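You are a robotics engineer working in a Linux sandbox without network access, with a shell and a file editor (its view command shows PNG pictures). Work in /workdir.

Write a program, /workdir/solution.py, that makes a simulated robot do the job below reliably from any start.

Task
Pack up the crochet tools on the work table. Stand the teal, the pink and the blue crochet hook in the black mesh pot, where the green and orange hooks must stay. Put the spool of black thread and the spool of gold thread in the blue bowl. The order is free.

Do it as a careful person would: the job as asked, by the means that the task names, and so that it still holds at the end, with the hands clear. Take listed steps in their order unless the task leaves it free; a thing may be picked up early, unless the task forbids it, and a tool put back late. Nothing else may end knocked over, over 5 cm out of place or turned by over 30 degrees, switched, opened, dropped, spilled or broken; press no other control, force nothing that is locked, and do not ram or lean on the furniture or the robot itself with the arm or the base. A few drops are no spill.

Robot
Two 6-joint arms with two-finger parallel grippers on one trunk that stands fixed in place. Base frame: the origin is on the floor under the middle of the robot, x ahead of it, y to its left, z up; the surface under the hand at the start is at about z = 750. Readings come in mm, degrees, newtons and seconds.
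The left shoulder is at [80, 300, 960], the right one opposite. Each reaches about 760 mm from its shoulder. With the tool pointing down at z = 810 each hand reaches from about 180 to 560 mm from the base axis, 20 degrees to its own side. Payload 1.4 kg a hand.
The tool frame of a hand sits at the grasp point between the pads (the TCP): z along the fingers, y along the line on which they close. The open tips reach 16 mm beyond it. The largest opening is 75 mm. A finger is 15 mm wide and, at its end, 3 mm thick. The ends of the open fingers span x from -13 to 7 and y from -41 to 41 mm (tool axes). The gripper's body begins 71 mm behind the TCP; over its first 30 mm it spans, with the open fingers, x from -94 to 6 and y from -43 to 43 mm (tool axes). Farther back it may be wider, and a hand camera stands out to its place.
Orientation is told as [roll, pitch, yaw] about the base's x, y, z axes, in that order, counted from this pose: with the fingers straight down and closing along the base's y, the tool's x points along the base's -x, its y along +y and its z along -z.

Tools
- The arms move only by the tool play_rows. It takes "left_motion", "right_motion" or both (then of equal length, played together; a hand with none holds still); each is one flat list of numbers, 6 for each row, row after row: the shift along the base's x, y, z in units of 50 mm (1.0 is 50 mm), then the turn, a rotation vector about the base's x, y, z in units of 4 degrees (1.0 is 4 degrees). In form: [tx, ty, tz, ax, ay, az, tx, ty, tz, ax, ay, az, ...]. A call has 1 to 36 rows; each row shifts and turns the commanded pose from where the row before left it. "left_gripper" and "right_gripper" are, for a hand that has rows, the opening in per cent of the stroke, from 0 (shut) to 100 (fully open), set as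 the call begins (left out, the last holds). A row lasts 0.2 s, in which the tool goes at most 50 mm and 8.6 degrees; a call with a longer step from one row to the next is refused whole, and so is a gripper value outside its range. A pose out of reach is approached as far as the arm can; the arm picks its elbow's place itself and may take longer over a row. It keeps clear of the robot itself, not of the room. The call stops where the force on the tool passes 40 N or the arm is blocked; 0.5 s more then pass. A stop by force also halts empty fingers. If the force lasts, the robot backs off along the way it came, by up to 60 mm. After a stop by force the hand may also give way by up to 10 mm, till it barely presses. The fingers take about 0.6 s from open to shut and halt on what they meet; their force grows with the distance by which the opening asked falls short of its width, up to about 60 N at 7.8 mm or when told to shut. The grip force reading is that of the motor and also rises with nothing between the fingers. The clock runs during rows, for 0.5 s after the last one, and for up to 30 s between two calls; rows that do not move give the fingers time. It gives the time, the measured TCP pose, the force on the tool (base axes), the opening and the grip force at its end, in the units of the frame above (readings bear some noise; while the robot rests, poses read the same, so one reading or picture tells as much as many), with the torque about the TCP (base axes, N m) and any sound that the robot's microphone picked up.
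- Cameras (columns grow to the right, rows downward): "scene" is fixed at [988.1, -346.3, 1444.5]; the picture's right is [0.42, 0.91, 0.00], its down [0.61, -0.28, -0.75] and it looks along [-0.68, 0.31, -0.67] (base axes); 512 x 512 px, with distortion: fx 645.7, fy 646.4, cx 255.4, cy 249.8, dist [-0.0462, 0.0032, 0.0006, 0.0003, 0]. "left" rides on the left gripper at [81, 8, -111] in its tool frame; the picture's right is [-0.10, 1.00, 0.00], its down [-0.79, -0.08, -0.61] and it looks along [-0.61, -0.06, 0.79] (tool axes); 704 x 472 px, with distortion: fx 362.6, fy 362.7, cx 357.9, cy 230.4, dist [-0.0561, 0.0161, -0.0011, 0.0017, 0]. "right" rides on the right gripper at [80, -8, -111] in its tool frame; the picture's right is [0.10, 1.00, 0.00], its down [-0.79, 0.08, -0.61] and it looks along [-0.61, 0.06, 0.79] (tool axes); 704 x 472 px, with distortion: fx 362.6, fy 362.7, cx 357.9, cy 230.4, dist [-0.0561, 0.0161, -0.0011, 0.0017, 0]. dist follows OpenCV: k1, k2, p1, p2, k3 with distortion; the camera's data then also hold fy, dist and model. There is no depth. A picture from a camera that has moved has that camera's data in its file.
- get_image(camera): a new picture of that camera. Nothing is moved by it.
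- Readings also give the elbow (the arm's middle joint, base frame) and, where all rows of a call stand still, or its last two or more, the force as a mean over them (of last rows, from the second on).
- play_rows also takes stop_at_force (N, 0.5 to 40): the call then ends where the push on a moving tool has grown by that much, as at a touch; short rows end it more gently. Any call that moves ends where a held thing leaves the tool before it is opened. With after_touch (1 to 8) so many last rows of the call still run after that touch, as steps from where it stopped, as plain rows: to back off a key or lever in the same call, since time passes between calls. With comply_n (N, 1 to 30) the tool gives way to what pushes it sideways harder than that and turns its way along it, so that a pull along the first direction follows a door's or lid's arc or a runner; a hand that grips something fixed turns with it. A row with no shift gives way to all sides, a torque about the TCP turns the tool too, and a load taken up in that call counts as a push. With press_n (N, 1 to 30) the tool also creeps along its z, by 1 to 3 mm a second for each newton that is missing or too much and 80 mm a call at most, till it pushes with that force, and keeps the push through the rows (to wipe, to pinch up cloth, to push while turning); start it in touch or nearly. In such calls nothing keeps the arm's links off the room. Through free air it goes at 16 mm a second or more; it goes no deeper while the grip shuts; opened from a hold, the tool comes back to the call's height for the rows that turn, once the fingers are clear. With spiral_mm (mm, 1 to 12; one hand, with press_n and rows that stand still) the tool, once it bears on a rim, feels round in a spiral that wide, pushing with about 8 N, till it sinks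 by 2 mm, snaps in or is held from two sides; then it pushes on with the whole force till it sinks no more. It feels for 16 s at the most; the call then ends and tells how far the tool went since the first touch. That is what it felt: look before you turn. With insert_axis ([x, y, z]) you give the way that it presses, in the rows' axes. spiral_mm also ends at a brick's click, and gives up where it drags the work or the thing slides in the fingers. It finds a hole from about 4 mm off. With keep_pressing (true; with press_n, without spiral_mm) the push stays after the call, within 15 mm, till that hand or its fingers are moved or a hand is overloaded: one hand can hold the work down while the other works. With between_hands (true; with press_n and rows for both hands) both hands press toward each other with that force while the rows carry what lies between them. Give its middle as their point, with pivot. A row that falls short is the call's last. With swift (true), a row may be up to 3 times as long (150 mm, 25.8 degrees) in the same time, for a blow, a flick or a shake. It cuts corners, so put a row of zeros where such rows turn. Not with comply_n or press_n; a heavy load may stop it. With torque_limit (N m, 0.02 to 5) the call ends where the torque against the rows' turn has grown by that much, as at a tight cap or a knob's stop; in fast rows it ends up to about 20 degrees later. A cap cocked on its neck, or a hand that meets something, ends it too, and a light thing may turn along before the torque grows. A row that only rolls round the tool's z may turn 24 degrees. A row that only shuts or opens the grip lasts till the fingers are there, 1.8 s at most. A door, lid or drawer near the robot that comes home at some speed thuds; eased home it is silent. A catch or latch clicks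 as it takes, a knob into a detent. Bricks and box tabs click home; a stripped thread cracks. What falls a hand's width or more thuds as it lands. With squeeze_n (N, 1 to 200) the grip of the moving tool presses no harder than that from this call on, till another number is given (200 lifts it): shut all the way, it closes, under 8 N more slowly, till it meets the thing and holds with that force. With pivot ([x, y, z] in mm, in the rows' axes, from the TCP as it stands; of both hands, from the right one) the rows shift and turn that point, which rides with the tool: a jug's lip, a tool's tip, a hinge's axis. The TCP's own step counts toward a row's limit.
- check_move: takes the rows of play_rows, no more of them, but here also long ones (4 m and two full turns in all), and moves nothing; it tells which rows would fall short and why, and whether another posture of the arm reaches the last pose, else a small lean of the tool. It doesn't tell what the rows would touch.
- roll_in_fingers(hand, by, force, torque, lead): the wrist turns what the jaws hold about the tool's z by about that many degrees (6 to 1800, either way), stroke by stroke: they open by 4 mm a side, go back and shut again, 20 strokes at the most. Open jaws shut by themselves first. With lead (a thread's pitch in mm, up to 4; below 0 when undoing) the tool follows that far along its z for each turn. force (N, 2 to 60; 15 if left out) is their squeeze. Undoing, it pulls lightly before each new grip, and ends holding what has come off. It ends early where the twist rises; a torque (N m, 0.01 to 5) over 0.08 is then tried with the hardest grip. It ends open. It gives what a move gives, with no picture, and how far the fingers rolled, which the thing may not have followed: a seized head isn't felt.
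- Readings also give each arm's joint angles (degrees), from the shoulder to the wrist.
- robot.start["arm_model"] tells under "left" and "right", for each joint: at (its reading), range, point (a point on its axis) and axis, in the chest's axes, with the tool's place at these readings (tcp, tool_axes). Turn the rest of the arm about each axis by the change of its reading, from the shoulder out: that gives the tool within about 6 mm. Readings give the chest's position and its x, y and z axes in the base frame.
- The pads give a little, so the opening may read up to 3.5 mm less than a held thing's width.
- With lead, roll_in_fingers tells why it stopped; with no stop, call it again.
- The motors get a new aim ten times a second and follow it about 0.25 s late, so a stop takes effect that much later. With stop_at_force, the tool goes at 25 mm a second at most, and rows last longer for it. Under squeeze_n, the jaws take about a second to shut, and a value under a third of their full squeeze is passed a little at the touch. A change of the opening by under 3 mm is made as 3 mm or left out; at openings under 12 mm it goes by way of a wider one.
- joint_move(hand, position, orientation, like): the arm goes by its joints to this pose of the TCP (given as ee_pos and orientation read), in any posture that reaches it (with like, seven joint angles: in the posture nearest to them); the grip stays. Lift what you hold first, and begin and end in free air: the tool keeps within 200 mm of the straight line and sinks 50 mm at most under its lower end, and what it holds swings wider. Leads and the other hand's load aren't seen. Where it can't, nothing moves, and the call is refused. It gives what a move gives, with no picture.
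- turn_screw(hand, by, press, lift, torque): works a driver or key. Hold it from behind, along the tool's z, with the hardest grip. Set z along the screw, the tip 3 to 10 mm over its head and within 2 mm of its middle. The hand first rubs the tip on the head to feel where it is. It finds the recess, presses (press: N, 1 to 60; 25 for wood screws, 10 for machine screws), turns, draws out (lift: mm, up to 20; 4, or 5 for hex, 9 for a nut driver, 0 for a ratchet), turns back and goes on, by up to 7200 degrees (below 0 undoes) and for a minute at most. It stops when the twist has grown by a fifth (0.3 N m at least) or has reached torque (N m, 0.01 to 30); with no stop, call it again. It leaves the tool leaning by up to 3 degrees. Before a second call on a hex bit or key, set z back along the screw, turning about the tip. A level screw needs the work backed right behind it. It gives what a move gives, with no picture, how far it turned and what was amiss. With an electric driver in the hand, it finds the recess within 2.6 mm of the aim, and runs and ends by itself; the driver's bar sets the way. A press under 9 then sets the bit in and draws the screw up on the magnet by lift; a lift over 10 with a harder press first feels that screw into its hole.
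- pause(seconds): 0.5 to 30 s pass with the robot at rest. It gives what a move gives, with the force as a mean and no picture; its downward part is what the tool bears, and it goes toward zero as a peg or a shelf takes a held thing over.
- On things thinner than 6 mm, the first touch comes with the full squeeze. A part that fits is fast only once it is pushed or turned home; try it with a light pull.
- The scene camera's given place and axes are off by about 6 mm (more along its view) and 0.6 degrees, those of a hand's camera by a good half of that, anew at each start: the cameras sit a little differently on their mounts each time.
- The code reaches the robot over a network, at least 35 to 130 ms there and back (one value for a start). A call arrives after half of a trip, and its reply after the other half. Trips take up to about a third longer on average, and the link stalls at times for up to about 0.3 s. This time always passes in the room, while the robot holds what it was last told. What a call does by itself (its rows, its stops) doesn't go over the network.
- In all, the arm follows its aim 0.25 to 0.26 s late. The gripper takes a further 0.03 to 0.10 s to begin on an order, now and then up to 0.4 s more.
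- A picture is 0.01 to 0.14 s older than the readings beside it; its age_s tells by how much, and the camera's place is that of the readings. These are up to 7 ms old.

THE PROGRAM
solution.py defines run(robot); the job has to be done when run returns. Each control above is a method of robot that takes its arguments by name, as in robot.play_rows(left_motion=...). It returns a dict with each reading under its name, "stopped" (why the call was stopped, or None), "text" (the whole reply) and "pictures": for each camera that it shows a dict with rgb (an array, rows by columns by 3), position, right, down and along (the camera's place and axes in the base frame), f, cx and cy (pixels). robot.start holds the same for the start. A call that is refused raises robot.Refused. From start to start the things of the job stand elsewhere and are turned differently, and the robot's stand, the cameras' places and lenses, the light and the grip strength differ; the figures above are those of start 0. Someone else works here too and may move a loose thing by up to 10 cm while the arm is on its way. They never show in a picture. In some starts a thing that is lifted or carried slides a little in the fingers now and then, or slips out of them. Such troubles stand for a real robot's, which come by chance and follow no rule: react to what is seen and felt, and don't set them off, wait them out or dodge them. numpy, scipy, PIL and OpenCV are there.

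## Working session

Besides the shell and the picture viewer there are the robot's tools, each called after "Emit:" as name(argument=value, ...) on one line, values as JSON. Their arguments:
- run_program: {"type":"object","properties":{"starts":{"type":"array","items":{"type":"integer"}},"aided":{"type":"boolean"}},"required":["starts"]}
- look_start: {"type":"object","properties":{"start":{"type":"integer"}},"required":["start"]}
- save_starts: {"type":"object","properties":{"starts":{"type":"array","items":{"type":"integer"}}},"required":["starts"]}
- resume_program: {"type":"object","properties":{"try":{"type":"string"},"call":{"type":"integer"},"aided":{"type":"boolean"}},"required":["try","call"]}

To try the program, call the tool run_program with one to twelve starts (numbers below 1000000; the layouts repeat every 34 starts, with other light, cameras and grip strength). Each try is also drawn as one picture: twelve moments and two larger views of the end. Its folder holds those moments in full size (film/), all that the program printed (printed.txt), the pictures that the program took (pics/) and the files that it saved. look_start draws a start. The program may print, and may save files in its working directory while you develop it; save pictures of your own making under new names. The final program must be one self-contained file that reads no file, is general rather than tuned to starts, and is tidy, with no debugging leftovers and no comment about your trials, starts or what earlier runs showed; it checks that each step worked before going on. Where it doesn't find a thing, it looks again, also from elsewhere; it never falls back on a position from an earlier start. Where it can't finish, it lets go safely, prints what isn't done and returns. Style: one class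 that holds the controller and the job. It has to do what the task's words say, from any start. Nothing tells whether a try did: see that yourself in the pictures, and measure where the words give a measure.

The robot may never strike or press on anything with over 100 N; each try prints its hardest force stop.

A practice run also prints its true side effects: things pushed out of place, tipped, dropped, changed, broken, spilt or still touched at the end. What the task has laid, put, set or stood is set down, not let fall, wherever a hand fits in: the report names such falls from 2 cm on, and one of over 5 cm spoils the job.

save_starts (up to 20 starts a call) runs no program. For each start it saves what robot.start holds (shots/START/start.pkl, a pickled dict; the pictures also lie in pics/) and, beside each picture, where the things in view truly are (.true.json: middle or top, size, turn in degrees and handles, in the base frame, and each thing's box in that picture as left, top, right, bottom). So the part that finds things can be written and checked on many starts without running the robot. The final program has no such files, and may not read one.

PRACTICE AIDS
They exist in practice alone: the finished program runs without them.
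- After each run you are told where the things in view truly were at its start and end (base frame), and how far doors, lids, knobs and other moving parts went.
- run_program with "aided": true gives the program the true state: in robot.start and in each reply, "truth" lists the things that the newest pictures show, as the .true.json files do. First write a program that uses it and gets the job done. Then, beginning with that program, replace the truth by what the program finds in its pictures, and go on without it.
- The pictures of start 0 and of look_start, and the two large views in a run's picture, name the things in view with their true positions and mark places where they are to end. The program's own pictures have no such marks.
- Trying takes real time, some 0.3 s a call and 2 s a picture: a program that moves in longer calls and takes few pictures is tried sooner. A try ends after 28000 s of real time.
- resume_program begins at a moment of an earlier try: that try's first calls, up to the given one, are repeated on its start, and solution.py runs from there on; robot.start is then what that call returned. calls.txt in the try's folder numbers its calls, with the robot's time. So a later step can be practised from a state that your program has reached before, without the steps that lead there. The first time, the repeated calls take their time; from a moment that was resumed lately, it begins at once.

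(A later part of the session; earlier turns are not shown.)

```bash
cd /workdir && cat src/k_ctl.py src/l_plan.py
```

```text
# ---------------------------------------------------------------- the controller and the job

# Viewpoints of the left hand (TCP, heading, pitch, bank); the right hand takes their mirror images.
SURVEY = [((430, 290, 960), -75, 0, 5), ((560, 215, 975), -85, 12, 28), ((565, 110, 985), -35, 30, 0),
          ((440, 150, 985), -25, 8, 0), ((400, 60, 950), 10, 0, -15), ((490, 110, 965), 70, 5, -15)]
PARK = ((330, 340, 985), 0, 5, 0)

SPOOLS, LOOSE_HOOKS, POT_HOOKS = ("black", "gold"), ("teal", "pink", "blue"), ("green", "orange")

# Styles of grip on a hook (side and lean, see hook_grips) with their penalties, and the stubs left beyond the fingers.
HOOK_STYLES = {(1, -20): 1.0, (1, 0): 0.0, (1, 12): 0.0, (1, 24): 0.5, (-1, 0): 0.0, (-1, 15): 0.3, (-1, 23): 0.6, (-1, 30): 1.0, (-1, 38): 2.5}
SQUEEZE = 25
END_STUBS, MIDDLE_STUBS = (15, 20, 11), (70, 50, 30, 15)


class Setback(Exception):
    """A step did not work out; the job looks again and goes on from what it then sees."""


def kind(name):
    return "hook" if is_hook(name) else "spool"


def cheapest(plans, complaint):
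    if not any(plans):
        raise Setback(complaint)
    return min(filter(None, plans), key=lambda plan: plan.cost)


class Packer:
    def __init__(self, robot):
        self.robot = robot
        self.reading = robot.start
        self.calibration = {hand: ARM_MEAN.copy() for hand in SIDE}
        self.seat = {hand: nominal_seat(hand)[0] for hand in SIDE}
        self.command = {hand: self.read_pose(hand) for hand in SIDE}
        self.goal = {hand: self.joints(hand) for hand in SIDE}
        self.lead = {hand: np.zeros(6) for hand in SIDE}
        self.opening = {hand: STROKE for hand in SIDE}
        self.scene_pose = None
        self.heights = self.table = self.field = self.bowl = self.pot = None
        self.own_view = {}
        self.things = {}
        self.load = None

    # ------------------------------------------------------------ readings

    def read_pose(self, hand):
        axes = Rotation.from_euler("xyz", self.reading[hand + "_orientation"], degrees=True).as_matrix()
        return np.array(self.reading[hand + "_ee_pos"], float), axes @ FINGERS_DOWN

    def joints(self, hand):
        q = inverse(hand, *self.read_pose(hand))
        coarse = np.delete(self.reading[hand + "_joint angles"], 2)
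        return q if np.abs(q - coarse).max() < 0.3 else coarse

    def pose(self, hand):
        """Where the tool truly is."""
        return true_pose(hand, self.joints(hand), self.calibration[hand])

    def width(self, hand):
        return self.reading[hand + "_gripper_width"]

    def solve(self, hand, p, axes):
        return motor_angles(hand, p, axes, self.calibration[hand])

    def skeleton(self, hand, q):
        points, _, tool = chain(hand, q + joint_error(hand, q, self.calibration[hand]))
        return points + self.calibration[hand][6:9], tool

    # ------------------------------------------------------------ motion

    def play(self, hand, path, **options):
        """Command motor poses one row after another."""
        for first in range(0, len(path), 36):
            rows = []
            for p, axes in path[first:first + 36]:
                last_p, last_axes = self.command[hand]
                rows += [*((p - last_p) / 50), *(to_rotvec(axes @ last_axes.T) / 4)]
                self.command[hand] = p, axes
            self.reading = self.robot.play_rows(**{hand + "_motion": [float(v) for v in rows]}, **options)
            if self.reading["stopped"]:
                self.command[hand], self.goal[hand], self.lead[hand] = self.read_pose(hand), self.joints(hand), np.zeros(6)
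                raise Setback(f"the {hand} arm was stopped ({self.reading['stopped']})")

    def follow(self, hand, angles, speed=35.0, rest=1):
        """Run through closely spaced joint angles at up to speed mm a row, easing in and out.

        The motors are told the lead on top of the angles, to make up for the joints' friction.
        """
        self.goal[hand] = angles[-1]
        angles = np.clip(np.vstack([inverse(hand, *self.command[hand]), angles[1:] + self.lead[hand]]), JOINT_LOW, JOINT_HIGH)
        p, axes = forward(hand, angles)
        steps = np.maximum(np.linalg.norm(np.diff(p, axis=0), axis=1) / speed,
                           np.linalg.norm(to_rotvec(axes[1:] @ axes[:-1].transpose(0, 2, 1)), axis=1) / 7.5)
        clock = np.concatenate([[0], np.cumsum(steps + 1e-6)])
        count = int(np.ceil(clock[-1])) + 2
        pace = np.minimum(np.minimum(np.arange(1, count + 1), np.arange(count, 0, -1)), 3.0)
        times = np.cumsum(pace) / pace.sum() * clock[-1]
        path = list(zip(*forward(hand, np.column_stack([np.interp(times, clock, q) for q in angles.T]))))
        self.play(hand, path + path[-1:] * rest)

    def goal_pose(self, hand):
        return true_pose(hand, self.goal[hand], self.calibration[hand])

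    def glide(self, hand, p, axes, speed=12.0):
        """Move the tool in a straight line."""
        start, start_axes = self.goal_pose(hand)
        t = np.linspace(0, 1, 25)[:, None]
        angles = self.solve(hand, start + t * (p - start), from_rotvec(t * to_rotvec(axes @ start_axes.T)) @ start_axes)
        self.follow(hand, np.clip(angles, JOINT_LOW, JOINT_HIGH), speed)

    def settle(self, hand, tolerance=2.0, tries=3):
        """Lead the joints on till the tool rests at its goal."""
        for _ in range(tries):
            if np.linalg.norm(self.pose(hand)[0] - self.goal_pose(hand)[0]) < tolerance:
                break
            self.lead[hand] = np.clip(self.lead[hand] + 0.85 * (self.goal[hand] - self.joints(hand)), -3, 3)
            self.follow(hand, np.array([self.goal[hand]] * 2), rest=0)

    def travel(self, hand, goal, **options):
        """Move by the joints along the arch that keeps clearest of everything."""
        start = self.goal[hand]
        if np.abs(goal - start).max() < 0.5:
            return
        t = np.linspace(0, 1, 45)[:, None]
        swing, lift, bend, delay = combinations((0, -20, 20), (0, 5, 10, 18, 30), (0, 20, -20), (0, 0.17))
        detours = np.column_stack([swing, -lift - bend / 2, bend, -bend / 2, 0 * lift, 0 * lift])
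        paths = (start + ramp(t, delay[:, None, None], 1 - delay[:, None, None]) * (goal - start)
                 + ramp(np.minimum(t, 1 - t), 0, 0.25) * detours[:, None])
        paths = np.clip(paths, JOINT_LOW, JOINT_HIGH)
        efforts = np.abs(detours).sum(1) / 100 + delay / 10
        best = None
        for i in np.argsort(efforts):
            if best and best.cost < efforts[i]:
                break
            room = self.clearance(hand, paths[i], self.width(hand), self.load)
            wanted = np.minimum(np.minimum(room[0] + 120 * t[:, 0], room[-1] + 120 * (1 - t[:, 0])), 35)
            cost = efforts[i] + np.maximum(wanted - room, 0).max() / 8
            if not best or cost < best.cost:
                best = Record(cost=cost, path=paths[i], safe=room.min() > min(room[0] - 3, room[-1] - 3, 6))
        if not best.safe:
            raise Setback(f"no clear way for the {hand} arm")
        self.lead[hand] = np.zeros(6)
        self.follow(hand, best.path, **options)

    def visit(self, hand, place):
        """Go to a viewpoint, given for the left hand."""
        (x, y, z), heading, pitch, bank = place
        axes = attitude(heading * SIDE[hand], pitch, bank * SIDE[hand])
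        self.travel(hand, self.solve(hand, np.array([x, y * SIDE[hand], z], float), axes), rest=2)

    def set_opening(self, hand, opening, rows=4, **options):
        if opening != self.opening[hand]:
            self.opening[hand] = opening
            self.play(hand, [self.command[hand]] * rows, **{hand + "_gripper": float(100 * opening / STROKE)}, **options)

    # ------------------------------------------------------------ pictures and calibration

    def photograph(self, name):
        view = make_view(name, self.robot.get_image(camera=name)["pictures"][name])
        view.arms = {hand: (self.joints(hand), self.width(hand)) for hand in SIDE}
        if name in SIDE:
            view.q = self.joints(name)
            view.place, view.axes = camera_pose(name, view.q, self.seat[name], self.calibration[name])
        elif self.scene_pose:
            view.place, view.axes = self.scene_pose
        self.prepare(view, 4 if self.scene_pose else 14)
        return view

    def prepare(self, view, margin):
        view.hidden = robot_mask(view, {hand: (*self.skeleton(hand, q), w) for hand, (q, w) in view.arms.items()}, margin)
        develop(view)

    def survey(self, shift=(0, 0, 0)):
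        """Pictures of the whole table from the scene camera and from all viewpoints of both hands."""
        for hand in SIDE:
            self.visit(hand, PARK)
            self.set_opening(hand, STROKE)
        views = [self.photograph("scene")]
        for hand in SIDE:
            for p, *angles in SURVEY:
                self.visit(hand, (np.add(p, shift), *angles))
                views.append(self.photograph(hand))
            self.visit(hand, PARK)
        return views

    def calibrate(self, views):
        scene, waiting = views[0], views[1:]
        stated = scene.place, scene.axes
        for hand in SIDE:
            self.seat[hand] = seat_from_fingers(hand, [view for view in waiting if view.name == hand])
        placed, textures = [scene], [cloth_texture(scene)]
        for _ in range(3):
            for view in list(waiting):
                if register(view, blend_textures(textures), (40, 12, 5), (15, 5)):
                    waiting = [other for other in waiting if other is not view]
                    placed.append(view)
                    textures.append(cloth_texture(view))
        for _ in range(2):
            self.calibration = adjust(placed, self.seat, self.calibration, stated)
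            for view in waiting:
                view.place, view.axes = camera_pose(view.name, view.q, self.seat[view.name], self.calibration[view.name])
            for view in views:
                self.prepare(view, 4)
        self.scene_pose = scene.place, scene.axes
        for hand in SIDE:
            view = next(view for view in views if view.name == hand)
            own = Record(name=hand, rgb=view.rgb, lens=view.lens, dist=view.dist, place=self.seat[hand], axes=nominal_seat(hand)[1])
            own.hidden = robot_mask(own, {hand: (np.zeros((5, 3)), np.eye(3), STROKE)}, 10)
            own.hidden[:14], own.place = 1, np.zeros(3)
            self.own_view[hand] = own

    # ------------------------------------------------------------ planning

    def distance(self, points, skip=()):
        """Distance from points to everything that stands on the table, but for the named things."""
        parts = [np.full(points.shape[:-1], 200.0)]
        if self.field is not None:
            parts.append(on_grid(self.field, points))
        if self.bowl is not None and "bowl" not in skip:
            parts.append(wall_distance(points, self.bowl, BOWL_WALL) - 2.5)
        if self.pot is not None and "pot" not in skip:
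            parts.append(wall_distance(points, self.pot, POT_WALL) - 1.5)
        parts += [thing_distance(points, name, ends) for name, ends in self.things.items() if name not in skip]
        return np.min(parts, 0)

    def arm_balls(self, hand):
        return robot_balls(hand, *self.skeleton(hand, self.joints(hand)), self.width(hand))

    def clearance(self, hand, q, opening, load=None, skip=()):
        """The least gap between an arm, with the load that it holds, and the room or the other arm."""
        joints, tool = self.skeleton(hand, q)
        balls, radii = robot_balls(hand, joints, tool, opening)
        allowance = np.where(radii < 8, 12.0, 0)
        if load and load.hand == hand:
            held, held_radii = thing_balls(load.name, carry(joints[..., 4, :], tool, load.ends))
            balls, radii = np.concatenate([balls, held], -2), np.append(radii, held_radii)
            allowance = np.append(allowance, np.full(len(held_radii), 12.0))
        room = (np.minimum(self.distance(balls, skip), balls[..., 2] - TABLE + allowance) - radii).min(-1)
        others, other_radii = self.arm_balls(OTHER[hand])
        coarse = (radii > 11) | (np.arange(len(radii)) % 6 == 0)
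        for centre, radius in zip(others[other_radii > 6][::-1][:40], other_radii[other_radii > 6][::-1]):
            room = np.minimum(room, (np.linalg.norm(balls[..., coarse, :] - centre, axis=-1) - radii[coarse]).min(-1) - radius - 25)
        return room

    def rate(self, hand, p, axes, penalty, stages, skip=(), keep=1):
        """Costs of tool poses: their penalty plus their closeness to obstacles and to joint limits.

        Each stage is an offset from the pose and an opening with which the hand has to be clear there.
        Poses that cannot be among the keep cheapest are left at infinity, like those that are not possible.
        """
        stages = [(np.broadcast_to(offset, p.shape), np.broadcast_to(opening, len(p))) for offset, opening in stages]
        costs = np.full(len(p), np.inf)
        rows = np.flatnonzero((joint_margin(inverse(hand, p - self.calibration[hand][6:9], axes)) > -7) & (penalty < 40))
        angles = np.array([self.solve(hand, p[rows] + offset[rows], axes[rows]) for offset, _ in stages])
        margin = joint_margin(angles).min(0)
        bound = penalty[rows] + 5 * np.exp(-np.maximum(margin, 0) / 6)
        order = [i for i in np.argsort(bound) if margin[i] > 1.5][:6000]
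        for first in range(0, len(order), 250):
            batch = order[first:first + 250]
            if (costs < bound[batch[0]]).sum() >= keep:
                break
            room = np.min([self.clearance(hand, q[batch], opening[rows[batch]], skip=skip)
                           for q, (_, opening) in zip(angles, stages)], 0)
            costs[rows[batch]] = np.where(room > -2, bound[batch] + 12 * np.exp(-np.maximum(room, -2) / 5), np.inf)
        return costs

    def choose(self, hand, p, axes, penalty, stages, skip=(), **details):
        """The cheapest of the poses, with its row of each of the details; None if none is possible."""
        costs = self.rate(hand, p, axes, penalty, stages, skip)
        if not np.isfinite(costs).any():
            return None
        i = costs.argmin()
        return Record(hand=hand, p=p[i], axes=axes[i], cost=costs[i], **{key: values[i] for key, values in details.items()})

    def plan_view(self, hand, points, penalty):
        """A viewpoint that shows the points past both arms; penalty rates the lines of sight."""
        heading, pitch, bank, distance, aim = combinations(
            range(-120, 121, 15), range(-10, 61, 10), (-30, -15, 0, 15, 30), (200, 260, 330, 400), (0.3, 0.55))
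        axes = attitude(heading, pitch, bank)
        sight = unit(axes[:, :, 2] - aim[:, None] * axes[:, :, 0])
        cameras = points.mean(0) - sight * distance[:, None]
        p = cameras - axes @ self.seat[hand]
        keep = (joint_margin(inverse(hand, p, axes)) > 0) & (p[:, 2] > TABLE + 90)
        p, axes, sight, cameras, distance = p[keep], axes[keep], sight[keep], cameras[keep], distance[keep]
        own = self.own_view[hand]
        shown = seen_at(own, project(own, (points - cameras[:, None]) @ axes))
        lines = points - cameras[:, None]
        for centre, radius in zip(*self.arm_balls(OTHER[hand])):
            if radius > 6:
                t = np.clip(((centre - cameras)[:, None] * lines).sum(-1) / (lines ** 2).sum(-1), 0, 1)
                shown &= np.linalg.norm(cameras[:, None] + t[..., None] * lines - centre, axis=-1) > radius + 6
        penalty = penalty(sight) + distance / 150 + 12 * (1 - shown.mean(1)) + 4 * ramp(p[:, 2], TABLE + 170, TABLE + 90)
        return self.choose(hand, p, axes, penalty, [(0, STROKE), (-20 * UP, STROKE)])

    def plan_spool_pick(self, hand, name):
        ends = self.things[name]
        axis, middle = unit(ends[1] - ends[0]), ends.mean(0)
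        bearing = np.degrees(np.arctan2(*(middle - foot(hand))[1::-1]))
        upright = abs(axis[2]) > 0.7
        pinches = [(-9, -8), (-12, 0), (-10, 6), (-5, 5), (-5, 9), (-5, 12), (0, 9), (-1, 12)] if upright else [(-2, 8), (0, 11)]
        heading, pitch, roll, pinch, opening = combinations(
            bearing + np.array([0, 4, -4, 8, -8, 13, -13, 20, -20, 30, -30, 45, -45, 60, -60, 75, -75, 90, -90]),
            (0, 15, 30, 40, 47, 53, 57, 61, 64, 67, 70, 73), (0, 8, -8, 16, -16, 24, -24, 32, -32), pinches, (46, 34))
        axes = attitude(heading, pitch, 0 * pitch, roll)
        point = ends[ends[:, 2].argmax()] if upright else middle
        p = point - np.einsum("nij,nj->ni", axes, np.insert(pinch, 1, 0, axis=1))
        grip = (ends - p[:, None]) @ axes
        skew = np.degrees(np.arcsin(np.abs(axes[:, :, 1] @ axis)))
        penalty = 12 * np.exp(-pad_overlap(grip) / 4.5) + skew / 4 + np.abs(pitch - 35) / 40 + np.abs(heading - bearing) / 90 + (46 - opening) / 20
        return self.choose(hand, p, axes, penalty, [(0, opening), (0, 22), (30 * UP, opening), (65 * UP, 22)], [name],
                           opening=opening, grip=grip, on_table=np.zeros(len(p), bool))

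    def plan_spool_drop(self, hand, name, grip, held_axes):
        """Where to set a spool down in the bowl, if it can be done as it was picked up, upright or lying."""
        spots = np.vstack([np.zeros((1, 3)), ring(9, 6), ring(14, 12), ring(19, 12), ring(25, 12)])
        bearing = np.degrees(np.arctan2(*(self.bowl - foot(hand))[1::-1]))
        spot, heading, pitch = combinations(spots, bearing + np.arange(-90, 91, 15), range(0, 76, 3))
        axes = attitude(heading, pitch)
        axis = unit(grip[1] - grip[0])
        rims = (grip[:, None] + ring(SPOOL_RADIUS, 8) @ frame(axis, [0, 1, 0])[:, [1, 2, 0]].T).reshape(-1, 3)
        p = self.bowl + spot - axes @ grip.mean(0)
        points = carry(p, axes, rims)
        floor = TABLE + 2.5 + np.interp(from_axis(points, self.bowl), *BOWL_WALL.T)
        p = p + UP * ((floor - points[..., 2]).max(1) + 1)[:, None]
        ends = carry(p, axes, grip)
        tilt = np.abs(np.degrees(np.arccos(np.clip(np.abs(axes[:, 2] @ axis), 0, 1)) - np.arccos(min(abs(held_axes[2] @ axis), 1))))
        balls, radii = thing_balls(name, ends)
        gap = np.min([(self.distance(balls + UP * lift, [name, "bowl"]) - radii).min(1) for lift in (0, 30)], 0)
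        waiting = sum(not self.is_packed(other) for other in SPOOLS if other != name)
        penalty = (tilt / 3 + np.abs(from_axis(spot, 0) - 13 * waiting) / 6 + 12 * np.exp(-np.maximum(gap, -20) / 3)
                   + np.abs(heading - bearing) / 90)
        return self.choose(hand, p, axes, penalty, [(0, 22), (0, 36), (35 * UP, 36), (70 * UP, 22)], [name], ends=ends)

    def plan_hook_pick(self, hand, name, styles, stubs, askew=False):
        """A grip on a hook; styles maps a side and lean of the fingers (see hook_grips) to its penalty."""
        ends, radius = self.things[name], HOOK_RADIUS[name]
        flat = ends[:, 2].max() < TABLE + 8
        jaws = [(28, 0), (19, 0), (13, 0)] + [(opening, s * (opening / 2 - radius - gap)) for opening, gap in ((19, 4), (13, 2)) for s in (1, -1)]
        end, stub, style, jaw, depth, spin, skew = combinations(
            (0, 1), stubs, [(*style, cost) for style, cost in styles.items()], jaws if flat else jaws[:2], (0,) if flat else (1, 6),
            ((0, 8, -8, 16, -16) if askew else (0,)) if flat else range(-45, 46, 15), (0, 15, -15, 30, -30) if askew else (0,))
        grip, down = hook_grips(name, stub, style[:, 0], style[:, 1], depth)
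        along = unit(ends[1] - ends[0]) * (1 - 2 * end[:, None])
        pinch = ends[end.astype(int)] + stub[:, None] * along
        axes = turn(2, skew) @ frame(along, -UP) @ turn(0, spin) @ np.swapaxes(frame(grip[:, 1] - grip[:, 0], down), 1, 2)
        p = pinch - np.einsum("nij,nj->ni", axes, grip[:, 0] + stub[:, None] * unit(grip[:, 1] - grip[:, 0])) + jaw[:, 1:] * axes[:, :, 1]
        tips = carry(p, axes, np.insert(PAD[:3], 1, 0, axis=1))[..., 2].min(1)
        p = p + UP * np.maximum(TABLE - tips, 0)[:, None]
        penalty = (style[:, 2] + np.abs(stub - stubs[0]) / (0.8 * stubs[0]) + (28 - jaw[:, 0]) / 8 + np.abs(jaw[:, 1]) / 2
                   + np.abs(spin) / (3 if flat else 15) + np.abs(skew) / 4 + (depth == 1))
        opening = jaw[:, 0]
        return self.choose(hand, p, axes, penalty, [(0, opening), (0, opening / 2 + radius), (0, 2 * radius), (30 * UP, opening), (70 * UP, STROKE)],
                           [name], opening=opening, grip=grip, down=down, style=style, on_table=tips < TABLE + 1)

    def plan_insertion(self, name, grip):
        """The freest way for the right hand to stand a hook on the floor of the pot."""
        disc = np.vstack([np.zeros((1, 3)), ring(10, 6), ring(18, 12), ring(25, 16), ring(30, 20)]) + self.pot
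        tip, mouth = combinations(disc + UP * (POT_FLOOR + 3 - POT_RIM), disc)
        up = unit(mouth - tip)
        line = tip[:, None] + np.arange(0, 160, 5.0)[:, None] * up[:, None]
        wall = np.where(line[..., 2] < POT_RIM + 8, POT_RADIUS - 3 - from_axis(line, self.pot), 50)
        gap = np.minimum(self.distance(line, [name, "pot"]), wall + 1).min(1) - HOOK_RADIUS[name]
        lean = np.degrees(np.arccos(up[:, 2]))
        line_cost = 12 * np.exp(-np.maximum(gap, -20) / 4) + np.abs(lean - 15) / 15
        index, spin = combinations(np.argsort(line_cost)[:300], range(0, 360, 15))
        index = index.astype(int)
        axes = frame(-up[index], [1.0, 0, 0]) @ turn(0, spin) @ frame(grip[1] - grip[0], [0, 1.0, 0]).T
        p, up = tip[index] - axes @ grip[1], up[index]
        retreat = 45 * unit(0.5 * UP - axes[:, :, 2])
        toward_hand = -(unit(axes[:, :2, 2]) * up[:, :2]).sum(1)
        stages = [(0, 24), (retreat / 2, 24), (retreat, 24)] + [(up * rise, 5) for rise in (25, 55, 135)]
        return self.choose("right", p, axes, line_cost[index] + 8 * np.maximum(toward_hand + 0.1, 0), stages, [name],
                           up=up, retreat=retreat, gap=gap[index])

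    def insertion_styles(self, name):
        """The styles of grip from which the right hand can stand a hook in the pot, with their costs."""
        plans = {style: self.plan_insertion(name, hook_grips(name, np.array(float(END_STUBS[0])), *np.array(style, float), 0)[0])
                 for style in HOOK_STYLES}
        return {style: HOOK_STYLES[style] + plan.cost for style, plan in plans.items() if plan}

    def free_spots(self, name, styles):
        """Places on the bare table for a hook, with the cost of the right hand's grip on it there."""
        x, y, angle = combinations(np.arange(330, 640, 15), np.arange(-330, 200, 15), range(0, 180, 15))
        along = turn(2, angle)[:, :, 0]
        ends = np.column_stack([x, y, 0 * x + TABLE + HOOK_RADIUS[name]])[:, None] + np.array([[-0.5], [0.5]]) * HOOK_LENGTH * along[:, None]
        points = thing_balls(name, ends)[0][:, [0, 2, 4, 6, 8, 10, 12, 14, 16, 19]]
        room = np.minimum(self.distance(points, [name]), on_grid(GROUND_STEP * ndimage.distance_transform_edt(self.table), points) - 10).min(1)
        ends, crowding = ends[room > 12], 20 * np.exp(-room[room > 12] / 10)
        ends, crowding = np.vstack([ends, ends[:, ::-1]]), np.tile(crowding, 2)
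        costs = np.full(len(ends), np.inf)
        for style, cost in styles.items():
            grip, down = hook_grips(name, np.array(float(END_STUBS[0])), *np.array(style, float), 0)
            axes = frame(ends[:, 1] - ends[:, 0], -UP) @ frame(grip[1] - grip[0], down).T
            costs = np.minimum(costs, self.rate("right", ends[:, 0] - axes @ grip[0], axes, crowding + cost,
                                                [(0, 28), (70 * UP, STROKE)], [name], keep=700))
        return ends[np.isfinite(costs)], costs[np.isfinite(costs)]

    def plan_lay(self, hand, name, grip, down, spots):
        """Where a hand can lay its hook down on one of the free spots."""
        ends, costs = np.vstack([spots[0], spots[0][:, ::-1]]), np.tile(spots[1], 2)
        axes = frame(ends[:, 1] - ends[:, 0], -UP) @ frame(grip[1] - grip[0], down).T
        p = ends[:, 0] - axes @ grip[0]
        p = p + UP * np.maximum(TABLE - carry(p, axes, np.insert(PAD[:3], 1, 0, axis=1))[..., 2].min(1), 0)[:, None]
        return self.choose(hand, p, axes, costs, [(0, 20), (70 * UP, 20)], [name], ends=ends)
```

```bash
cd /workdir && cat src/m_job.py dev/trace.py dev/rec.py dev/build.sh dev/core.py
```

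```text
    # ------------------------------------------------------------ what stands where

    def is_packed(self, name):
        ends = self.things.get(name)
        if ends is None:
            return False
        if not is_hook(name):
            return from_axis(ends.mean(0), self.bowl) < BOWL_RADIUS - 12 and ends[:, 2].mean() < BOWL_RIM + 5
        low, high = ends[np.argsort(ends[:, 2])]
        mouth = meet_plane(low, high - low, self.pot)
        return high[2] > POT_RIM and low[2] < TABLE + 35 and from_axis(np.array([low, mouth]), self.pot).max() < POT_RADIUS + 6

    def over_table(self, points):
        return (points[..., 2] > TABLE - 2) & (points[..., 2] < TABLE + 160) & (np.abs(points - GROUND.mean((0, 1)))[..., :2] < [320, 495]).all(-1)

    def around_pot(self, points):
        return (from_axis(points, self.pot) < POT_RADIUS + 25) & self.over_table(points)

    def hook_on_table(self, views, name):
        hook = find_hook(views, name, self.over_table, (UP * (TABLE + HOOK_RADIUS[name]), UP))
        return hook if hook and hook.share > 0.2 and hook.score > 0.45 * hook.share else None

    def spool_in_bowl(self, views, name):
        cells = GROUND[from_axis(GROUND, self.bowl) < BOWL_RADIUS - 12]
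        cells = cells + UP * (2.5 + np.interp(from_axis(cells, self.bowl), *BOWL_WALL.T))[:, None]
        return best_of([find_spool(views, name, cells[from_axis(cells, self.bowl) < 28], False), find_spool(views, name, cells, True)], 0.2)

    def identify(self, views, name):
        """A thing's ends wherever the views show it best; None if they do not show it."""
        if is_hook(name):
            found = best_of([find_hook(views, name, self.around_pot)], 0.1 if name in POT_HOOKS else 0.3)
            if name in LOOSE_HOOKS:
                found = best_of([found, self.hook_on_table(views, name)], 0.3)
                if not found or found.score < 0.55:
                    found = best_of([found, find_hook(views, name, self.over_table)], 0.25)
        else:
            cells = GROUND[from_axis(GROUND, self.bowl) > BOWL_RADIUS]
            found = best_of([find_spool(views, name, cells, False), self.spool_in_bowl(views, name)], 0.2)
            if not found or found.score < 0.3:
                found = best_of([found, find_spool(views, name, cells[::2], True)], 0.2)
        return found and found.ends

    def take_stock(self, views):
        """Find the vessels and all things in a survey, and map the rest of the clutter."""
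        bowl, pot = find_bowl(views), find_pot(views)
        if bowl.score < 0.25 or pot.score < 0.15:
            raise Setback("the bowl or the pot is not in sight")
        self.bowl, self.pot = bowl.centre, pot.centre
        found = {name: self.identify(views, name) for name in SPOOLS + LOOSE_HOOKS + POT_HOOKS}
        self.things = {name: ends for name, ends in found.items() if ends is not None}
        shapes = [np.vstack([self.bowl + ring(r, 24) - UP * drop for r, drop in ((58, 0), (54, 25), (36, 46))]),
                  np.vstack([self.pot + ring(43, 24) - UP * drop for drop in (0, 98)])]
        for name, ends in self.things.items():
            radius = HOOK_RADIUS.get(name, SPOOL_RADIUS) + 3
            shapes.append((ends[:, None] + ring(radius, 12) @ frame(ends[1] - ends[0], [0.01, 0, 1])[:, [1, 2, 0]].T).reshape(-1, 3))
        self.heights, self.table = measure_ground(views, shapes)
        self.heights[(from_axis(GROUND, self.bowl) < BOWL_RADIUS - 5) | (from_axis(GROUND, self.pot) < POT_RADIUS)] = 0
        for name, ends in self.things.items():
            self.heights[(thing_distance(GROUND, name, ends) < 6) & (self.heights < 8)] = 0
        self.field = distance_field(self.heights)

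    def look_from(self, hand, points, penalty):
        plan = self.plan_view(hand, points, penalty)
        if not plan:
            raise Setback(f"the {hand} camera finds no viewpoint")
        self.travel(hand, self.solve(hand, plan.p, plan.axes), rest=2)
        self.set_opening(hand, STROKE)
        return self.photograph(hand)

    def check_vessel(self, view, name):
        """See that a vessel stands where it is thought to, and align the view with it."""
        found, centre = (find_pot([view]), self.pot) if name == "pot" else (find_bowl([view]), self.bowl)
        if found.score > 0.15 and np.linalg.norm(found.centre - centre) < 9:
            view.place = view.place + centre - found.centre
            return True
        return False

    # ------------------------------------------------------------ picking up

    def hover(self, name, plan):
        hand = plan.hand
        self.visit(OTHER[hand], PARK)
        self.travel(hand, self.solve(hand, plan.p + UP * (70 if is_hook(name) else 35), plan.axes))
        self.settle(hand, 3.0, 2)

    def approach(self, name, plan, replan):
        """Hover over a thing and look at it; the plan as corrected by that, or None if the thing lies elsewhere now."""
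        hand, expected = plan.hand, self.things[name]
        self.set_opening(hand, STROKE if is_hook(name) else 60)
        self.hover(name, plan)
        view = self.photograph(hand)
        if is_hook(name):
            for other in LOOSE_HOOKS:
                hook = None if self.is_packed(other) else self.hook_on_table([view], other)
                if hook and (other == name or hook.share > 0.4):
                    self.things[other] = hook.ends
                elif other == name and expected[:, 2].max() < TABLE + 8:
                    raise Setback(f"the {name} hook is not where it was")
        else:
            spool = aim_at_spool(view, name, expected)
            if not spool or spool.score < 0.2:
                raise Setback(f"the {name} spool is not where it was")
            self.things[name] = spool.ends
        if np.linalg.norm(self.things[name].mean(0) - expected.mean(0)) > 15:
            return None
        better = replan()
        if better and (np.linalg.norm(better.p - plan.p) > 15 or np.linalg.norm(to_rotvec(better.axes @ plan.axes.T)) > 10):
            self.hover(name, better)
        return better

    def lower(self, hand, p, axes, on_table):
        """Come down on a pose from above; on the table, till the fingertips rest on the cloth."""
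        self.glide(hand, p + 12 * UP, axes)
        self.settle(hand, 1.5)
        self.glide(hand, p - UP * (4 if on_table else 0), axes, 6.0)
        if not on_table:
            self.settle(hand, 2.0, 2)
        elif self.pose(hand)[0][2] > p[2] - 1:
            self.glide(hand, p - 7 * UP, axes, 6.0)

    def check_grip(self):
        if self.width(self.load.hand) < self.load.least:
            name, self.load = self.load.name, None
            raise Setback(f"the {name} {kind(name)} is not between the fingers")

    def grasp(self, name, plan):
        hand = plan.hand
        self.set_opening(hand, plan.opening)
        self.lower(hand, plan.p, plan.axes, plan.on_table)
        self.set_opening(hand, 0, 7, squeeze_n=SQUEEZE)
        self.load = Record(hand=hand, name=name, ends=plan.grip, plan=plan, least=0.7 if is_hook(name) else 10)
        self.check_grip()
        del self.things[name]
        self.lead[hand] = np.zeros(6)
        self.glide(hand, plan.p + 70 * UP, plan.axes)
        self.check_grip()

    def release(self, opening, retreat):
        hand, self.load = self.load.hand, None
        self.set_opening(hand, opening, 5)
        p, axes = self.goal_pose(hand)
        self.glide(hand, p + retreat, axes, 8.0)

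    # ------------------------------------------------------------ spools

    def pack_spool(self, name):
        plan = cheapest([self.plan_spool_pick(hand, name) for hand in SIDE], f"no hand can take the {name} spool")
        hand = plan.hand
        self.visit(OTHER[hand], PARK)
        plan = self.approach(name, plan, lambda: self.plan_spool_pick(hand, name))
        if not plan:
            return
        self.grasp(name, plan)
        drop = cheapest([self.plan_spool_drop(hand, name, plan.grip, plan.axes)], "no room in the bowl")
        self.travel(hand, self.solve(hand, drop.p + 70 * UP, drop.axes))
        self.check_grip()
        rim = self.bowl + ring(BOWL_RADIUS, 8)
        if not self.check_vessel(self.photograph("scene"), "bowl"):
            pass
        self.lower(hand, drop.p, drop.axes, False)
        self.check_grip()
        self.things[name] = drop.ends
        self.release(36, 70 * UP)
        views = [self.look_from(hand, rim, lambda sight: 8 * np.abs(sight[:, 2] + 0.85)), self.photograph("scene")]
        spool = self.spool_in_bowl(views, name)
        if not spool:
            raise Setback(f"the {name} spool is not seen in the bowl")
        self.things[name] = spool.ends

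    # ------------------------------------------------------------ hooks

    def pack_hook(self, name):
        styles = self.insertion_styles(name)
        plan = self.plan_hook_pick("right", name, styles, END_STUBS) if styles else None
        if not plan or plan.cost > min(styles.values()) + 7:
            relay = self.plan_relay(name, styles)
            if relay and (not plan or relay.cost + 3 < plan.cost):
                return self.relay_hook(name, relay)
        plan = cheapest([plan], f"no hand can take the {name} hook")
        plan = self.approach(name, plan, lambda: self.plan_hook_pick("right", name, {tuple(plan.style[:2]): 0}, END_STUBS))
        if plan:
            self.grasp(name, plan)
            self.stand_hook(name)
            self.inspect_pot(name)

    def plan_relay(self, name, styles):
        """A grip with which a hand can move a hook to a spot where the right hand can take it by its end."""
        spots, relays = self.free_spots(name, styles), []
        for hand in SIDE:
            for style, penalty in HOOK_STYLES.items():
                plan = self.plan_hook_pick(hand, name, {style: penalty}, MIDDLE_STUBS, askew=True)
                lay = plan and len(spots[0]) and self.plan_lay(hand, name, plan.grip, plan.down, spots)
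                if lay:
                    relays.append(Record(plan=plan, spots=spots, cost=plan.cost + lay.cost))
        return min(relays, key=lambda relay: relay.cost, default=None)

    def relay_hook(self, name, relay):
        hand, style = relay.plan.hand, tuple(relay.plan.style[:2])
        plan = self.approach(name, relay.plan, lambda: self.plan_hook_pick(hand, name, {style: 0}, MIDDLE_STUBS, askew=True))
        lay = plan and self.plan_lay(hand, name, plan.grip, plan.down, relay.spots)
        if lay:
            self.grasp(name, plan)
            self.lay_hook(lay)

    def lay_hook(self, lay):
        self.travel(lay.hand, self.solve(lay.hand, lay.p + 70 * UP, lay.axes))
        self.check_grip()
        self.lower(lay.hand, lay.p, lay.axes, True)
        self.check_grip()
        self.things[self.load.name] = lay.ends
        self.release(20, 74 * UP)

    def stand_hook(self, name):
        """Hold the hook over the pot, measure with the left camera how it sits in the fingers, and lower it."""
        view = None
        for _ in range(4):
            plan = cheapest([self.plan_insertion(name, self.load.ends)], f"no way into the pot for the {name} hook")
            self.travel("right", self.solve("right", plan.p + 135 * plan.up, plan.axes))
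            self.settle("right", 2.0)
            self.check_grip()
            p, axes = self.pose("right")
            ends, normal = carry(p, axes, self.load.ends), axes[:, 1]
            points = np.vstack([np.linspace(ends[0] * 0.7 + ends[1] * 0.3, ends[1] - 15 * plan.up, 6), self.pot + ring(POT_RADIUS, 4)])
            view = self.look_from("left", points, lambda sight: 8 * (1 - np.abs(sight @ normal)) ** 2 + 6 * np.maximum(sight[:, 2] + 0.45, 0))
            if not self.check_vessel(view, "pot"):
                raise Setback("the pot is not where it was")
            hook = find_hook([view], name, lambda points: (np.linalg.norm(points - p, axis=-1) < 160), (p, normal))
            if not hook or hook.share < 0.4 or hook.score < 0.3 * hook.share:
                raise Setback(f"the {name} hook is not seen in the hand")
            grip = (hook.ends - p) @ axes
            grip = grip[np.argsort(np.linalg.norm(grip, axis=1))]
            error, self.load.ends = grip[1] - self.load.ends[1], grip
            if np.linalg.norm(error) < 8:
                break
        else:
            raise Setback(f"the {name} hook keeps moving in the fingers")
        p = plan.p - plan.axes @ error
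        for rise in (105, 50, 12):
            self.glide("right", p + rise * plan.up, plan.axes)
            self.settle("right", 2.0, 2)
            self.check_grip()
        self.glide("right", p, plan.axes, 6.0)
        self.release(24, plan.retreat)

    def inspect_pot(self, name):
        """Find all hooks in the pot anew, among them the one just stood there."""
        points = np.vstack([self.pot + ring(POT_RADIUS, 6), self.pot + 40 * UP, self.pot - 90 * UP])
        views = [self.look_from("right", points, lambda sight: 10 * (1 + sight[:, 2]))]
        first = unit(self.pot - views[0].place)
        views += [self.look_from("left", points, lambda sight: 6 * np.abs(sight @ first - 0.6)), self.photograph("scene")]
        for view in views:
            self.check_vessel(view, "pot")
        for other in [name] + [hook for hook in HOOK_RADIUS if self.is_packed(hook)]:
            hook = best_of([find_hook(views, other, self.around_pot)], 0.15)
            if hook:
                self.things[other] = hook.ends
            if not self.is_packed(other):
                raise Setback(f"the {other} hook is not seen standing in the pot")

    # ------------------------------------------------------------ the job

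    def recover(self):
        """Put down what is held and bring both hands clear."""
        for hand in SIDE:
            p, axes = self.goal_pose(hand)
            if self.load and self.load.hand == hand and self.width(hand) >= self.load.least:
                plan = self.load.plan
                self.travel(hand, self.solve(hand, plan.p + 70 * UP, plan.axes))
                self.lower(hand, plan.p, plan.axes, plan.on_table)
                self.release(plan.opening, 70 * UP)
            elif p[2] < TABLE + 150:
                self.set_opening(hand, max(self.opening[hand], self.width(hand) + 12))
                self.glide(hand, p + 50 * UP, axes)
        self.load = None

    def work(self):
        views = self.survey()
        self.calibrate(views)
        self.take_stock(views)
        tries = dict.fromkeys(SPOOLS + LOOSE_HOOKS, 0)
        while True:
            todo = [name for name in tries if name in self.things and not self.is_packed(name) and tries[name] < 4]
            if not todo:
                break
            name = todo[0]
            tries[name] += 1
            try:
                self.visit("left", PARK)
                self.visit("right", PARK)
                (self.pack_hook if is_hook(name) else self.pack_spool)(name)
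            except Setback as setback:
                print(f"Looking again: {setback}.")
                self.recover()
                self.take_stock(self.survey())
        for hand in SIDE:
            self.visit(hand, PARK)
        print([name for name in tries if not self.is_packed(name)])


def _short(x):
    if isinstance(x, np.ndarray): return np.array2string(x.ravel()[:9], precision=1, separator=',').replace(' ', '')
    if isinstance(x, Record):
        d = x.__dict__
        if 'rgb' in d: return 'view'
        if 'axes' in d:
            z = x.axes[:, 2]
            return f"<{x.hand} p{_short(x.p)} hd{np.degrees(np.arctan2(z[1],z[0])):.0f} pit{np.degrees(np.arccos(-z[2])):.0f} yt{np.degrees(np.arcsin(x.axes[2,1])):.0f} c{x.cost:.1f} " + ' '.join(f'{k}={_short(d[k])}' for k in ('opening', 'style', 'up', 'gap', 'ends') if k in d) + '>'
        return '<' + ' '.join(f'{k}={_short(v)}' for k, v in d.items() if k not in ('spots',)) + '>'
    if isinstance(x, (float, np.floating)): return f'{x:.2f}'
    if isinstance(x, dict): return '{' + ' '.join(f'{k}:{_short(v)}' for k, v in x.items()) + '}'
    return str(x) if isinstance(x, (str, int, bool, np.bool_, type(None))) else '.'
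_depth = [0]; _M = [None]; _quiet = [0]
def _state(m, h):
    p, a = m.pose(h); g, ga = m.goal_pose(h)
    return f"at{_short(p)} err{_short(p-g)} rot{np.linalg.norm(to_rotvec(a@ga.T)):.1f} w{m.width(h):.1f} g{m.reading[h+'_grip_force']:.0f} F{_short(np.array(m.reading[h+'_wrist_force']))}"
def _wrap(owner, name, enter=False, state=False, quiet=False):
    f = owner[name] if isinstance(owner, dict) else getattr(owner, name)
    def g(*a, **k):
        m = _M[0]; args = ' '.join(s for s in map(_short, a) if s != '.' and s != 'view' and len(s) < 200)
        if name in ('glide',): args = ' '.join(map(_short, a[1:3]))
        if name == 'travel': args = a[1]
        if enter and not _quiet[0]: log(' ' * _depth[0] + f'[{len(m.robot.calls)}] {name} {args}')
        _depth[0] += enter; _quiet[0] += quiet; n = len(m.robot.calls)
        try: r = f(*a, **k)
        except Setback as e:
            if not getattr(e, 'told', 0): log(f'!!! [{len(m.robot.calls)}] {name}: {e}'); e.told = 1
            raise
        finally: _depth[0] -= enter; _quiet[0] -= quiet
        if not _quiet[0]:
            if state and len(m.robot.calls) > n: log(' ' * _depth[0] + f'[{len(m.robot.calls)}] {name} {args} -> {_state(m, a[1])}')
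            elif not state and (not enter or r is not None and not isinstance(r, list)): log(' ' * _depth[0] + f'{name} {args} -> {_short(r)}')
        return r
    if isinstance(owner, dict): owner[name] = g
    else: setattr(owner, name, g)
def _trace():
    for n in 'pack_spool pack_hook relay_hook lay_hook stand_hook inspect_pot grasp release recover approach take_stock'.split(): _wrap(Packer, n, enter=True)
    for n in 'survey'.split(): _wrap(Packer, n, enter=True, quiet=True)
    for n in 'travel glide settle set_opening'.split(): _wrap(Packer, n, state=True)
    for n in 'plan_spool_pick plan_spool_drop plan_hook_pick plan_insertion plan_lay plan_view check_vessel'.split(): _wrap(Packer, n)
    for n in 'insertion_styles plan_relay identify'.split(): _wrap(Packer, n, quiet=True)
    for n in 'find_hook find_spool aim_at_spool find_bowl find_pot'.split(): _wrap(globals(), n)
    f = Packer.photograph
    def g(self, name):
        v = f(self, name); self.shots = getattr(self, 'shots', 0) + 1
        _POSES.append((name, v.place, v.axes, v.arms, dict(self.things), self.bowl, self.pot, self.load and self.load.name))
        if not _quiet[0]: log(' ' * _depth[0] + f'[{len(self.robot.calls)}] photo #{self.shots - 1} {name}')
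        return v
    Packer.photograph = g
_POSES = []
def run(robot):
    r = Rec(robot); m = Packer(r); _M[0] = m; _trace(); t = _time.time(); c = _time.process_time()
    try: m.work()
    except Exception: log(_tb.format_exc()); print('EXC', _tb.format_exc()[-300:])
    log('real', _time.time() - t, 'cpu', _time.process_time() - c)
    r.save(); _pickle.dump((_POSES, m.calibration, m.seat, m.heights, m.table), open('poses.pkl', 'wb'))


# ---- development wrapper (not part of the final program)
import pickle as _pickle, time as _time, traceback as _tb
np.set_printoptions(suppress=True, precision=1, linewidth=200)
class Rec:
    def __init__(s, robot):
        s._r = robot; s.start = robot.start; s.Refused = robot.Refused; s.calls = []; s.truth = robot.start.get('truth')
    def __getattr__(s, name):
        f = getattr(s._r, name)
        def g(**kw):
            r = f(**kw); s.truth = r.get('truth', s.truth)
            s.calls.append((name, kw, {k: v for k, v in r.items() if k != 'text'})); return r
        return g
    def save(s):
        calls = []
        for n, kw, r in s.calls:
            r = dict(r); r['pictures'] = {c: {k: v for k, v in p.items() if k != 'rgb'} for c, p in r.get('pictures', {}).items()}; calls.append((n, kw, r))
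        _pickle.dump((s.start, calls), open('rec.pkl', 'wb'))
_LOG = open('log.txt', 'w')
def log(*a): print(*a, file=_LOG, flush=True)
cd /workdir && cat src/*.py dev/rec.py dev/trace.py > solution.py && python -c "import ast;ast.parse(open('solution.py').read())" && wc -l solution.py
import glob,pickle,os,sys,cv2
def src(*names):
    return "\n".join(open(f'/workdir/src/{n}').read() for n in names)
exec(compile(src(*sorted(f for f in os.listdir('/workdir/src') if f.endswith('.py'))),'core_src','exec'))
np.set_printoptions(suppress=True, precision=1, linewidth=200)
def load_rec(d):
    start,calls=pickle.load(open(d+'/rec.pkl','rb'))
    files=sorted((f for f in glob.glob(d+'/pics/*.png') if not os.path.basename(f).startswith('000_')),key=lambda f:int(os.path.basename(f).split('_')[0]))
    k=0
    for i,(n,kw,r) in enumerate(calls):
        for c,p in r.get('pictures',{}).items():
            assert files[k].endswith(c+'.png'),(files[k],c)
            p['rgb']=cv2.imread(files[k])[...,::-1].copy(); p['file']=files[k]; k+=1
    return start,calls
class Refused(Exception): pass
class Replay:
    """Hands out the recorded replies in order."""
    def __init__(s,d):
        s.start,s.calls=load_rec(d); s.i=0; s.Refused=Refused
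    def __getattr__(s,name):
        def g(**kw):
            n,k,r=s.calls[s.i]; s.i+=1
            assert n==name,(n,name,s.i)
            return r
        return g
import json
def truth(s):
    from lay import things
    T=things(s%34); out={}
    hooks=[t for t in T if t['name']=='crochet hook']
    for t in hooks:
        w,h=t['size'][1:]
        n=('teal' if w==6 else 'pink' if w==7 else 'blue') if t['tilt']<20 else ('green' if w==6 else 'orange')
        out[n]=t
    sp=[t for t in T if t['name']=='thread spool']
    out['black'],out['gold']=sp if len(sp)==2 else (None,sp[0])
    for t in T:
        if t['name']=='hook pot': out['pot']=t
        if t['name']=='sorting bowl': out['bowl']=t
    return out
def rod_truth(t):
    y,e=np.radians([t['yaw'],t['tilt']]); d=np.array([np.cos(y)*np.cos(e),np.sin(y)*np.cos(e),np.sin(e)])
    return np.array(t['centre'])+np.outer([-1,1],d)*t['size'][0]/2
def cached(s):
    d,views=pickle.load(open(f'/workdir/cache/s{s}.pkl','rb'))
    m=Packer.__new__(Packer); m.__dict__.update(d); return m,views
ALL=[0,4,7,8,12,15,16,20,25,31]
```

```bash
cd /workdir && sh dev/build.sh; cat dev/world.py dev/lay.py dev/sheet.py; ls runs
```

```text
1532 solution.py
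from core import *
import time
BALL=unit(np.array(np.meshgrid(*[[-1.0,0,1]]*3)).reshape(3,-1).T)
def base():
    f='/workdir/cache/base.pkl'
    if not os.path.exists(f):
        m,views=cached(4); T=truth(4)
        for v in views: develop(v)
        shapes=[(rod_truth(T[n])[:,None]+8*BALL).reshape(-1,3) for n in LOOSE_HOOKS]
        shapes+=[(np.array(T[n]['centre'])+np.outer([-28,28],UP)[:,None]+ring(14,12)).reshape(-1,3) for n in SPOOLS]
        b=find_bowl(views); shapes.append(np.vstack([b.centre+ring(58,24),b.centre-UP*25+ring(54,24),b.centre-UP*46+ring(36,24)]))
        p=find_pot(views); shapes.append(np.vstack([p.centre+ring(43,24),p.centre-UP*98+ring(42,24)]))
        pickle.dump(measure_ground(views,shapes),open(f,'wb'))
    return pickle.load(open(f,'rb'))
BLACK={}
def world(s):
    class R: start=pickle.load(open(f'/workdir/shots/{s}/start.pkl','rb'))
    m=Packer(R); T=truth(s); H,tab=base()
    sh=(np.array(T['pot']['centre'][:2])-[620,-220])/GROUND_STEP
    m.heights=ndimage.shift(H,sh,order=0); m.table=ndimage.shift(tab,sh,order=0,mode='nearest'); m.field=distance_field(m.heights)
    m.pot=np.append(T['pot']['centre'][:2],POT_RIM); m.bowl=np.append(T['bowl']['centre'][:2],BOWL_RIM)
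    for n in HOOK_RADIUS: m.things[n]=rod_truth(T[n])
    for n in SPOOLS:
        if T[n]: m.things[n]=np.array(T[n]['centre'])+np.outer([-28,28],UP)
    parked={h:inverse(h,np.array([330,340*SIDE[h],985.]),attitude(0,5)) for h in SIDE}
    m.joints=lambda h:parked[h]
    return m
def att(A):
    z=A[:,2]; return f"hd {np.degrees(np.arctan2(z[1],z[0])):.0f} pit {np.degrees(np.arccos(-z[2])):.0f} yt {np.degrees(np.arcsin(A[2,1])):.0f}"
def desc(pl): return 'None' if pl is None else f"c {pl.cost:.1f} room {pl.room:.0f} m {pl.margin:.0f} {att(pl.axes)}"
import json,pickle,numpy as np
def things(s):
    T={}
    for c in ['scene','right','left']:
        for t in json.load(open(f'/workdir/shots/{s}/pics/000_{c}.true.json'))['things']:
            k=(t['name'],tuple(t['centre']))
            T.setdefault(k,t)
    return list(T.values())
if __name__=='__main__':
  for s in range(40):
    st=pickle.load(open(f'/workdir/shots/{s}/start.pkl','rb'))
    T=things(s)
    print('==',s,'cam',st['pictures']['scene']['position'],round(st['pictures']['scene']['f']),'L',st['left_ee_pos'],'R',st['right_ee_pos'],st['chest position'])
    for n in ['crochet hook','thread spool','hook pot','sorting bowl']:
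        print('   ',n,[(tuple(int(v) for v in t['centre']),int(t['size'][1]),int(t['yaw']),t['tilt']) for t in T if t['name']==n])
import sys,pickle,cv2,numpy as np
def sheet(ims,tags,out,cols=2,scale=1.0):
    H=max(i.shape[0] for i in ims);W=max(i.shape[1] for i in ims)
    T=[]
    for im,t in zip(ims,tags):
        c=np.zeros((H,W,3),np.uint8); c[:im.shape[0],:im.shape[1]]=im
        if scale!=1: c=cv2.resize(c,None,fx=scale,fy=scale,interpolation=cv2.INTER_AREA if scale<1 else cv2.INTER_CUBIC)
        cv2.putText(c,str(t),(4,16),0,0.55,(255,255,0),2); T.append(c)
    while len(T)%cols: T.append(T[0]*0)
    cv2.imwrite(out,np.vstack([np.hstack(T[i:i+cols]) for i in range(0,len(T),cols)])[...,::-1])
if __name__=='__main__':
    L=pickle.load(open(sys.argv[1]+'/log.pkl','rb'))
    idx=eval(sys.argv[2]) if len(sys.argv)>2 else range(len(L))
    sheet([L[i]['pic']['rgb'] for i in idx],[f"{i} {L[i]['cam']} {L[i]['tag']}" for i in idx],'/workdir/dev/o.png',int(sys.argv[3]) if len(sys.argv)>3 else 2,float(sys.argv[4]) if len(sys.argv)>4 else 1)
003_start0
004_start7
005_start2
005_start3
005_start9
006_start12
006_start4
007_start0
007_start15
007_start16
007_start20
007_start25
007_start31
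007_start7
007_start8
```

Emit:
run_program(starts=[0])

```text
start 0: the program ran to its end; ended at 362 s after 167 calls; force stops 0; side effects: none; picture: runs/008_start0/film.png
truly, at the start (base frame, mm): crochet hook middle [460.0, 104.0, 752.0], turned 97.0 degrees; hook pot middle [570.0, -270.0, 799.0], turned 0.0 degrees; crochet hook middle [386.0, -252.0, 752.0], turned -90.0 degrees; crochet hook middle [371.0, -84.0, 753.0], turned -85.0 degrees; thread spool middle [674.0, -76.0, 778.0], turned 114.0 degrees; sorting bowl middle [473.0, -145.0, 773.0], turned 93.0 degrees; thread spool middle [510.0, 39.0, 778.0], turned 123.0 degrees; crochet hook middle [561.0, -260.0, 817.0], turned 95.0 degrees; crochet hook middle [577.0, -259.0, 817.0], turned 96.0 degrees; yarn end middle [642.0, -262.0, 751.0]; banded yarn skein middle [612.0, -145.0, 774.0]; fringed eye patch middle [646.0, 229.0, 752.0], its own corners [[531.0, 176.0, 752.0], [728.0, 124.0, 752.0], [765.0, 266.0, 752.0], [573.0, 341.0, 752.0]], 100% lying open; part-used yarn skein middle [686.0, -178.0, 769.0]; wool needle middle [515.0, -10.0, 751.0], turned 158.0 degrees; yarn skein middle [603.0, -41.0, 770.0]; yarn tangle middle [710.0, -112.0, 762.0]
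truly, at the end (base frame, mm): crochet hook middle [555.0, -258.0, 818.0], turned -96.0 degrees; hook pot middle [570.0, -270.0, 799.0], turned 0.0 degrees; crochet hook middle [580.0, -257.0, 818.0], turned 105.0 degrees; crochet hook middle [586.0, -249.0, 825.0], turned -68.0 degrees; thread spool middle [482.0, -141.0, 782.0], turned 106.0 degrees; sorting bowl middle [473.0, -145.0, 773.0], turned 93.0 degrees; thread spool middle [457.0, -151.0, 782.0], turned 115.0 degrees; crochet hook middle [564.0, -260.0, 817.0], turned 92.0 degrees; crochet hook middle [573.0, -259.0, 816.0], turned 99.0 degrees; yarn end middle [642.0, -262.0, 751.0]; banded yarn skein middle [612.0, -145.0, 774.0]; fringed eye patch middle [646.0, 229.0, 752.0], its own corners [[531.0, 176.0, 752.0], [728.0, 124.0, 752.0], [765.0, 266.0, 752.0], [573.0, 341.0, 752.0]], 100% lying open; wool needle middle [515.0, -10.0, 751.0], turned 158.0 degrees; part-used yarn skein middle [686.0, -178.0, 769.0]; yarn skein middle [603.0, -41.0, 770.0]
solution.py:175: RuntimeWarning: divide by zero encountered in scalar divide
  return origin + directions * (((point - origin) @ normal) / (directions @ normal))[..., None]
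solution.py:175: RuntimeWarning: invalid value encountered in multiply
  return origin + directions * (((point - origin) @ normal) / (directions @ normal))[..., None]
solution.py:1484: RuntimeWarning: invalid value encountered in arccos
  return f"<{x.hand} p{_short(x.p)} hd{np.degrees(np.arctan2(z[1],z[0])):.0f} pit{np.degrees(np.arccos(-z[2])):.0f} yt{np.degrees(np.arcsin(x.axes[2,1])):.0f} c{x.cost:.1f} " + ' '.join(f'{k}={_short(d[k])}' for k in ('opening', 'style', 'up', 'gap', 'ends') if k in d) + '>'
[]
```

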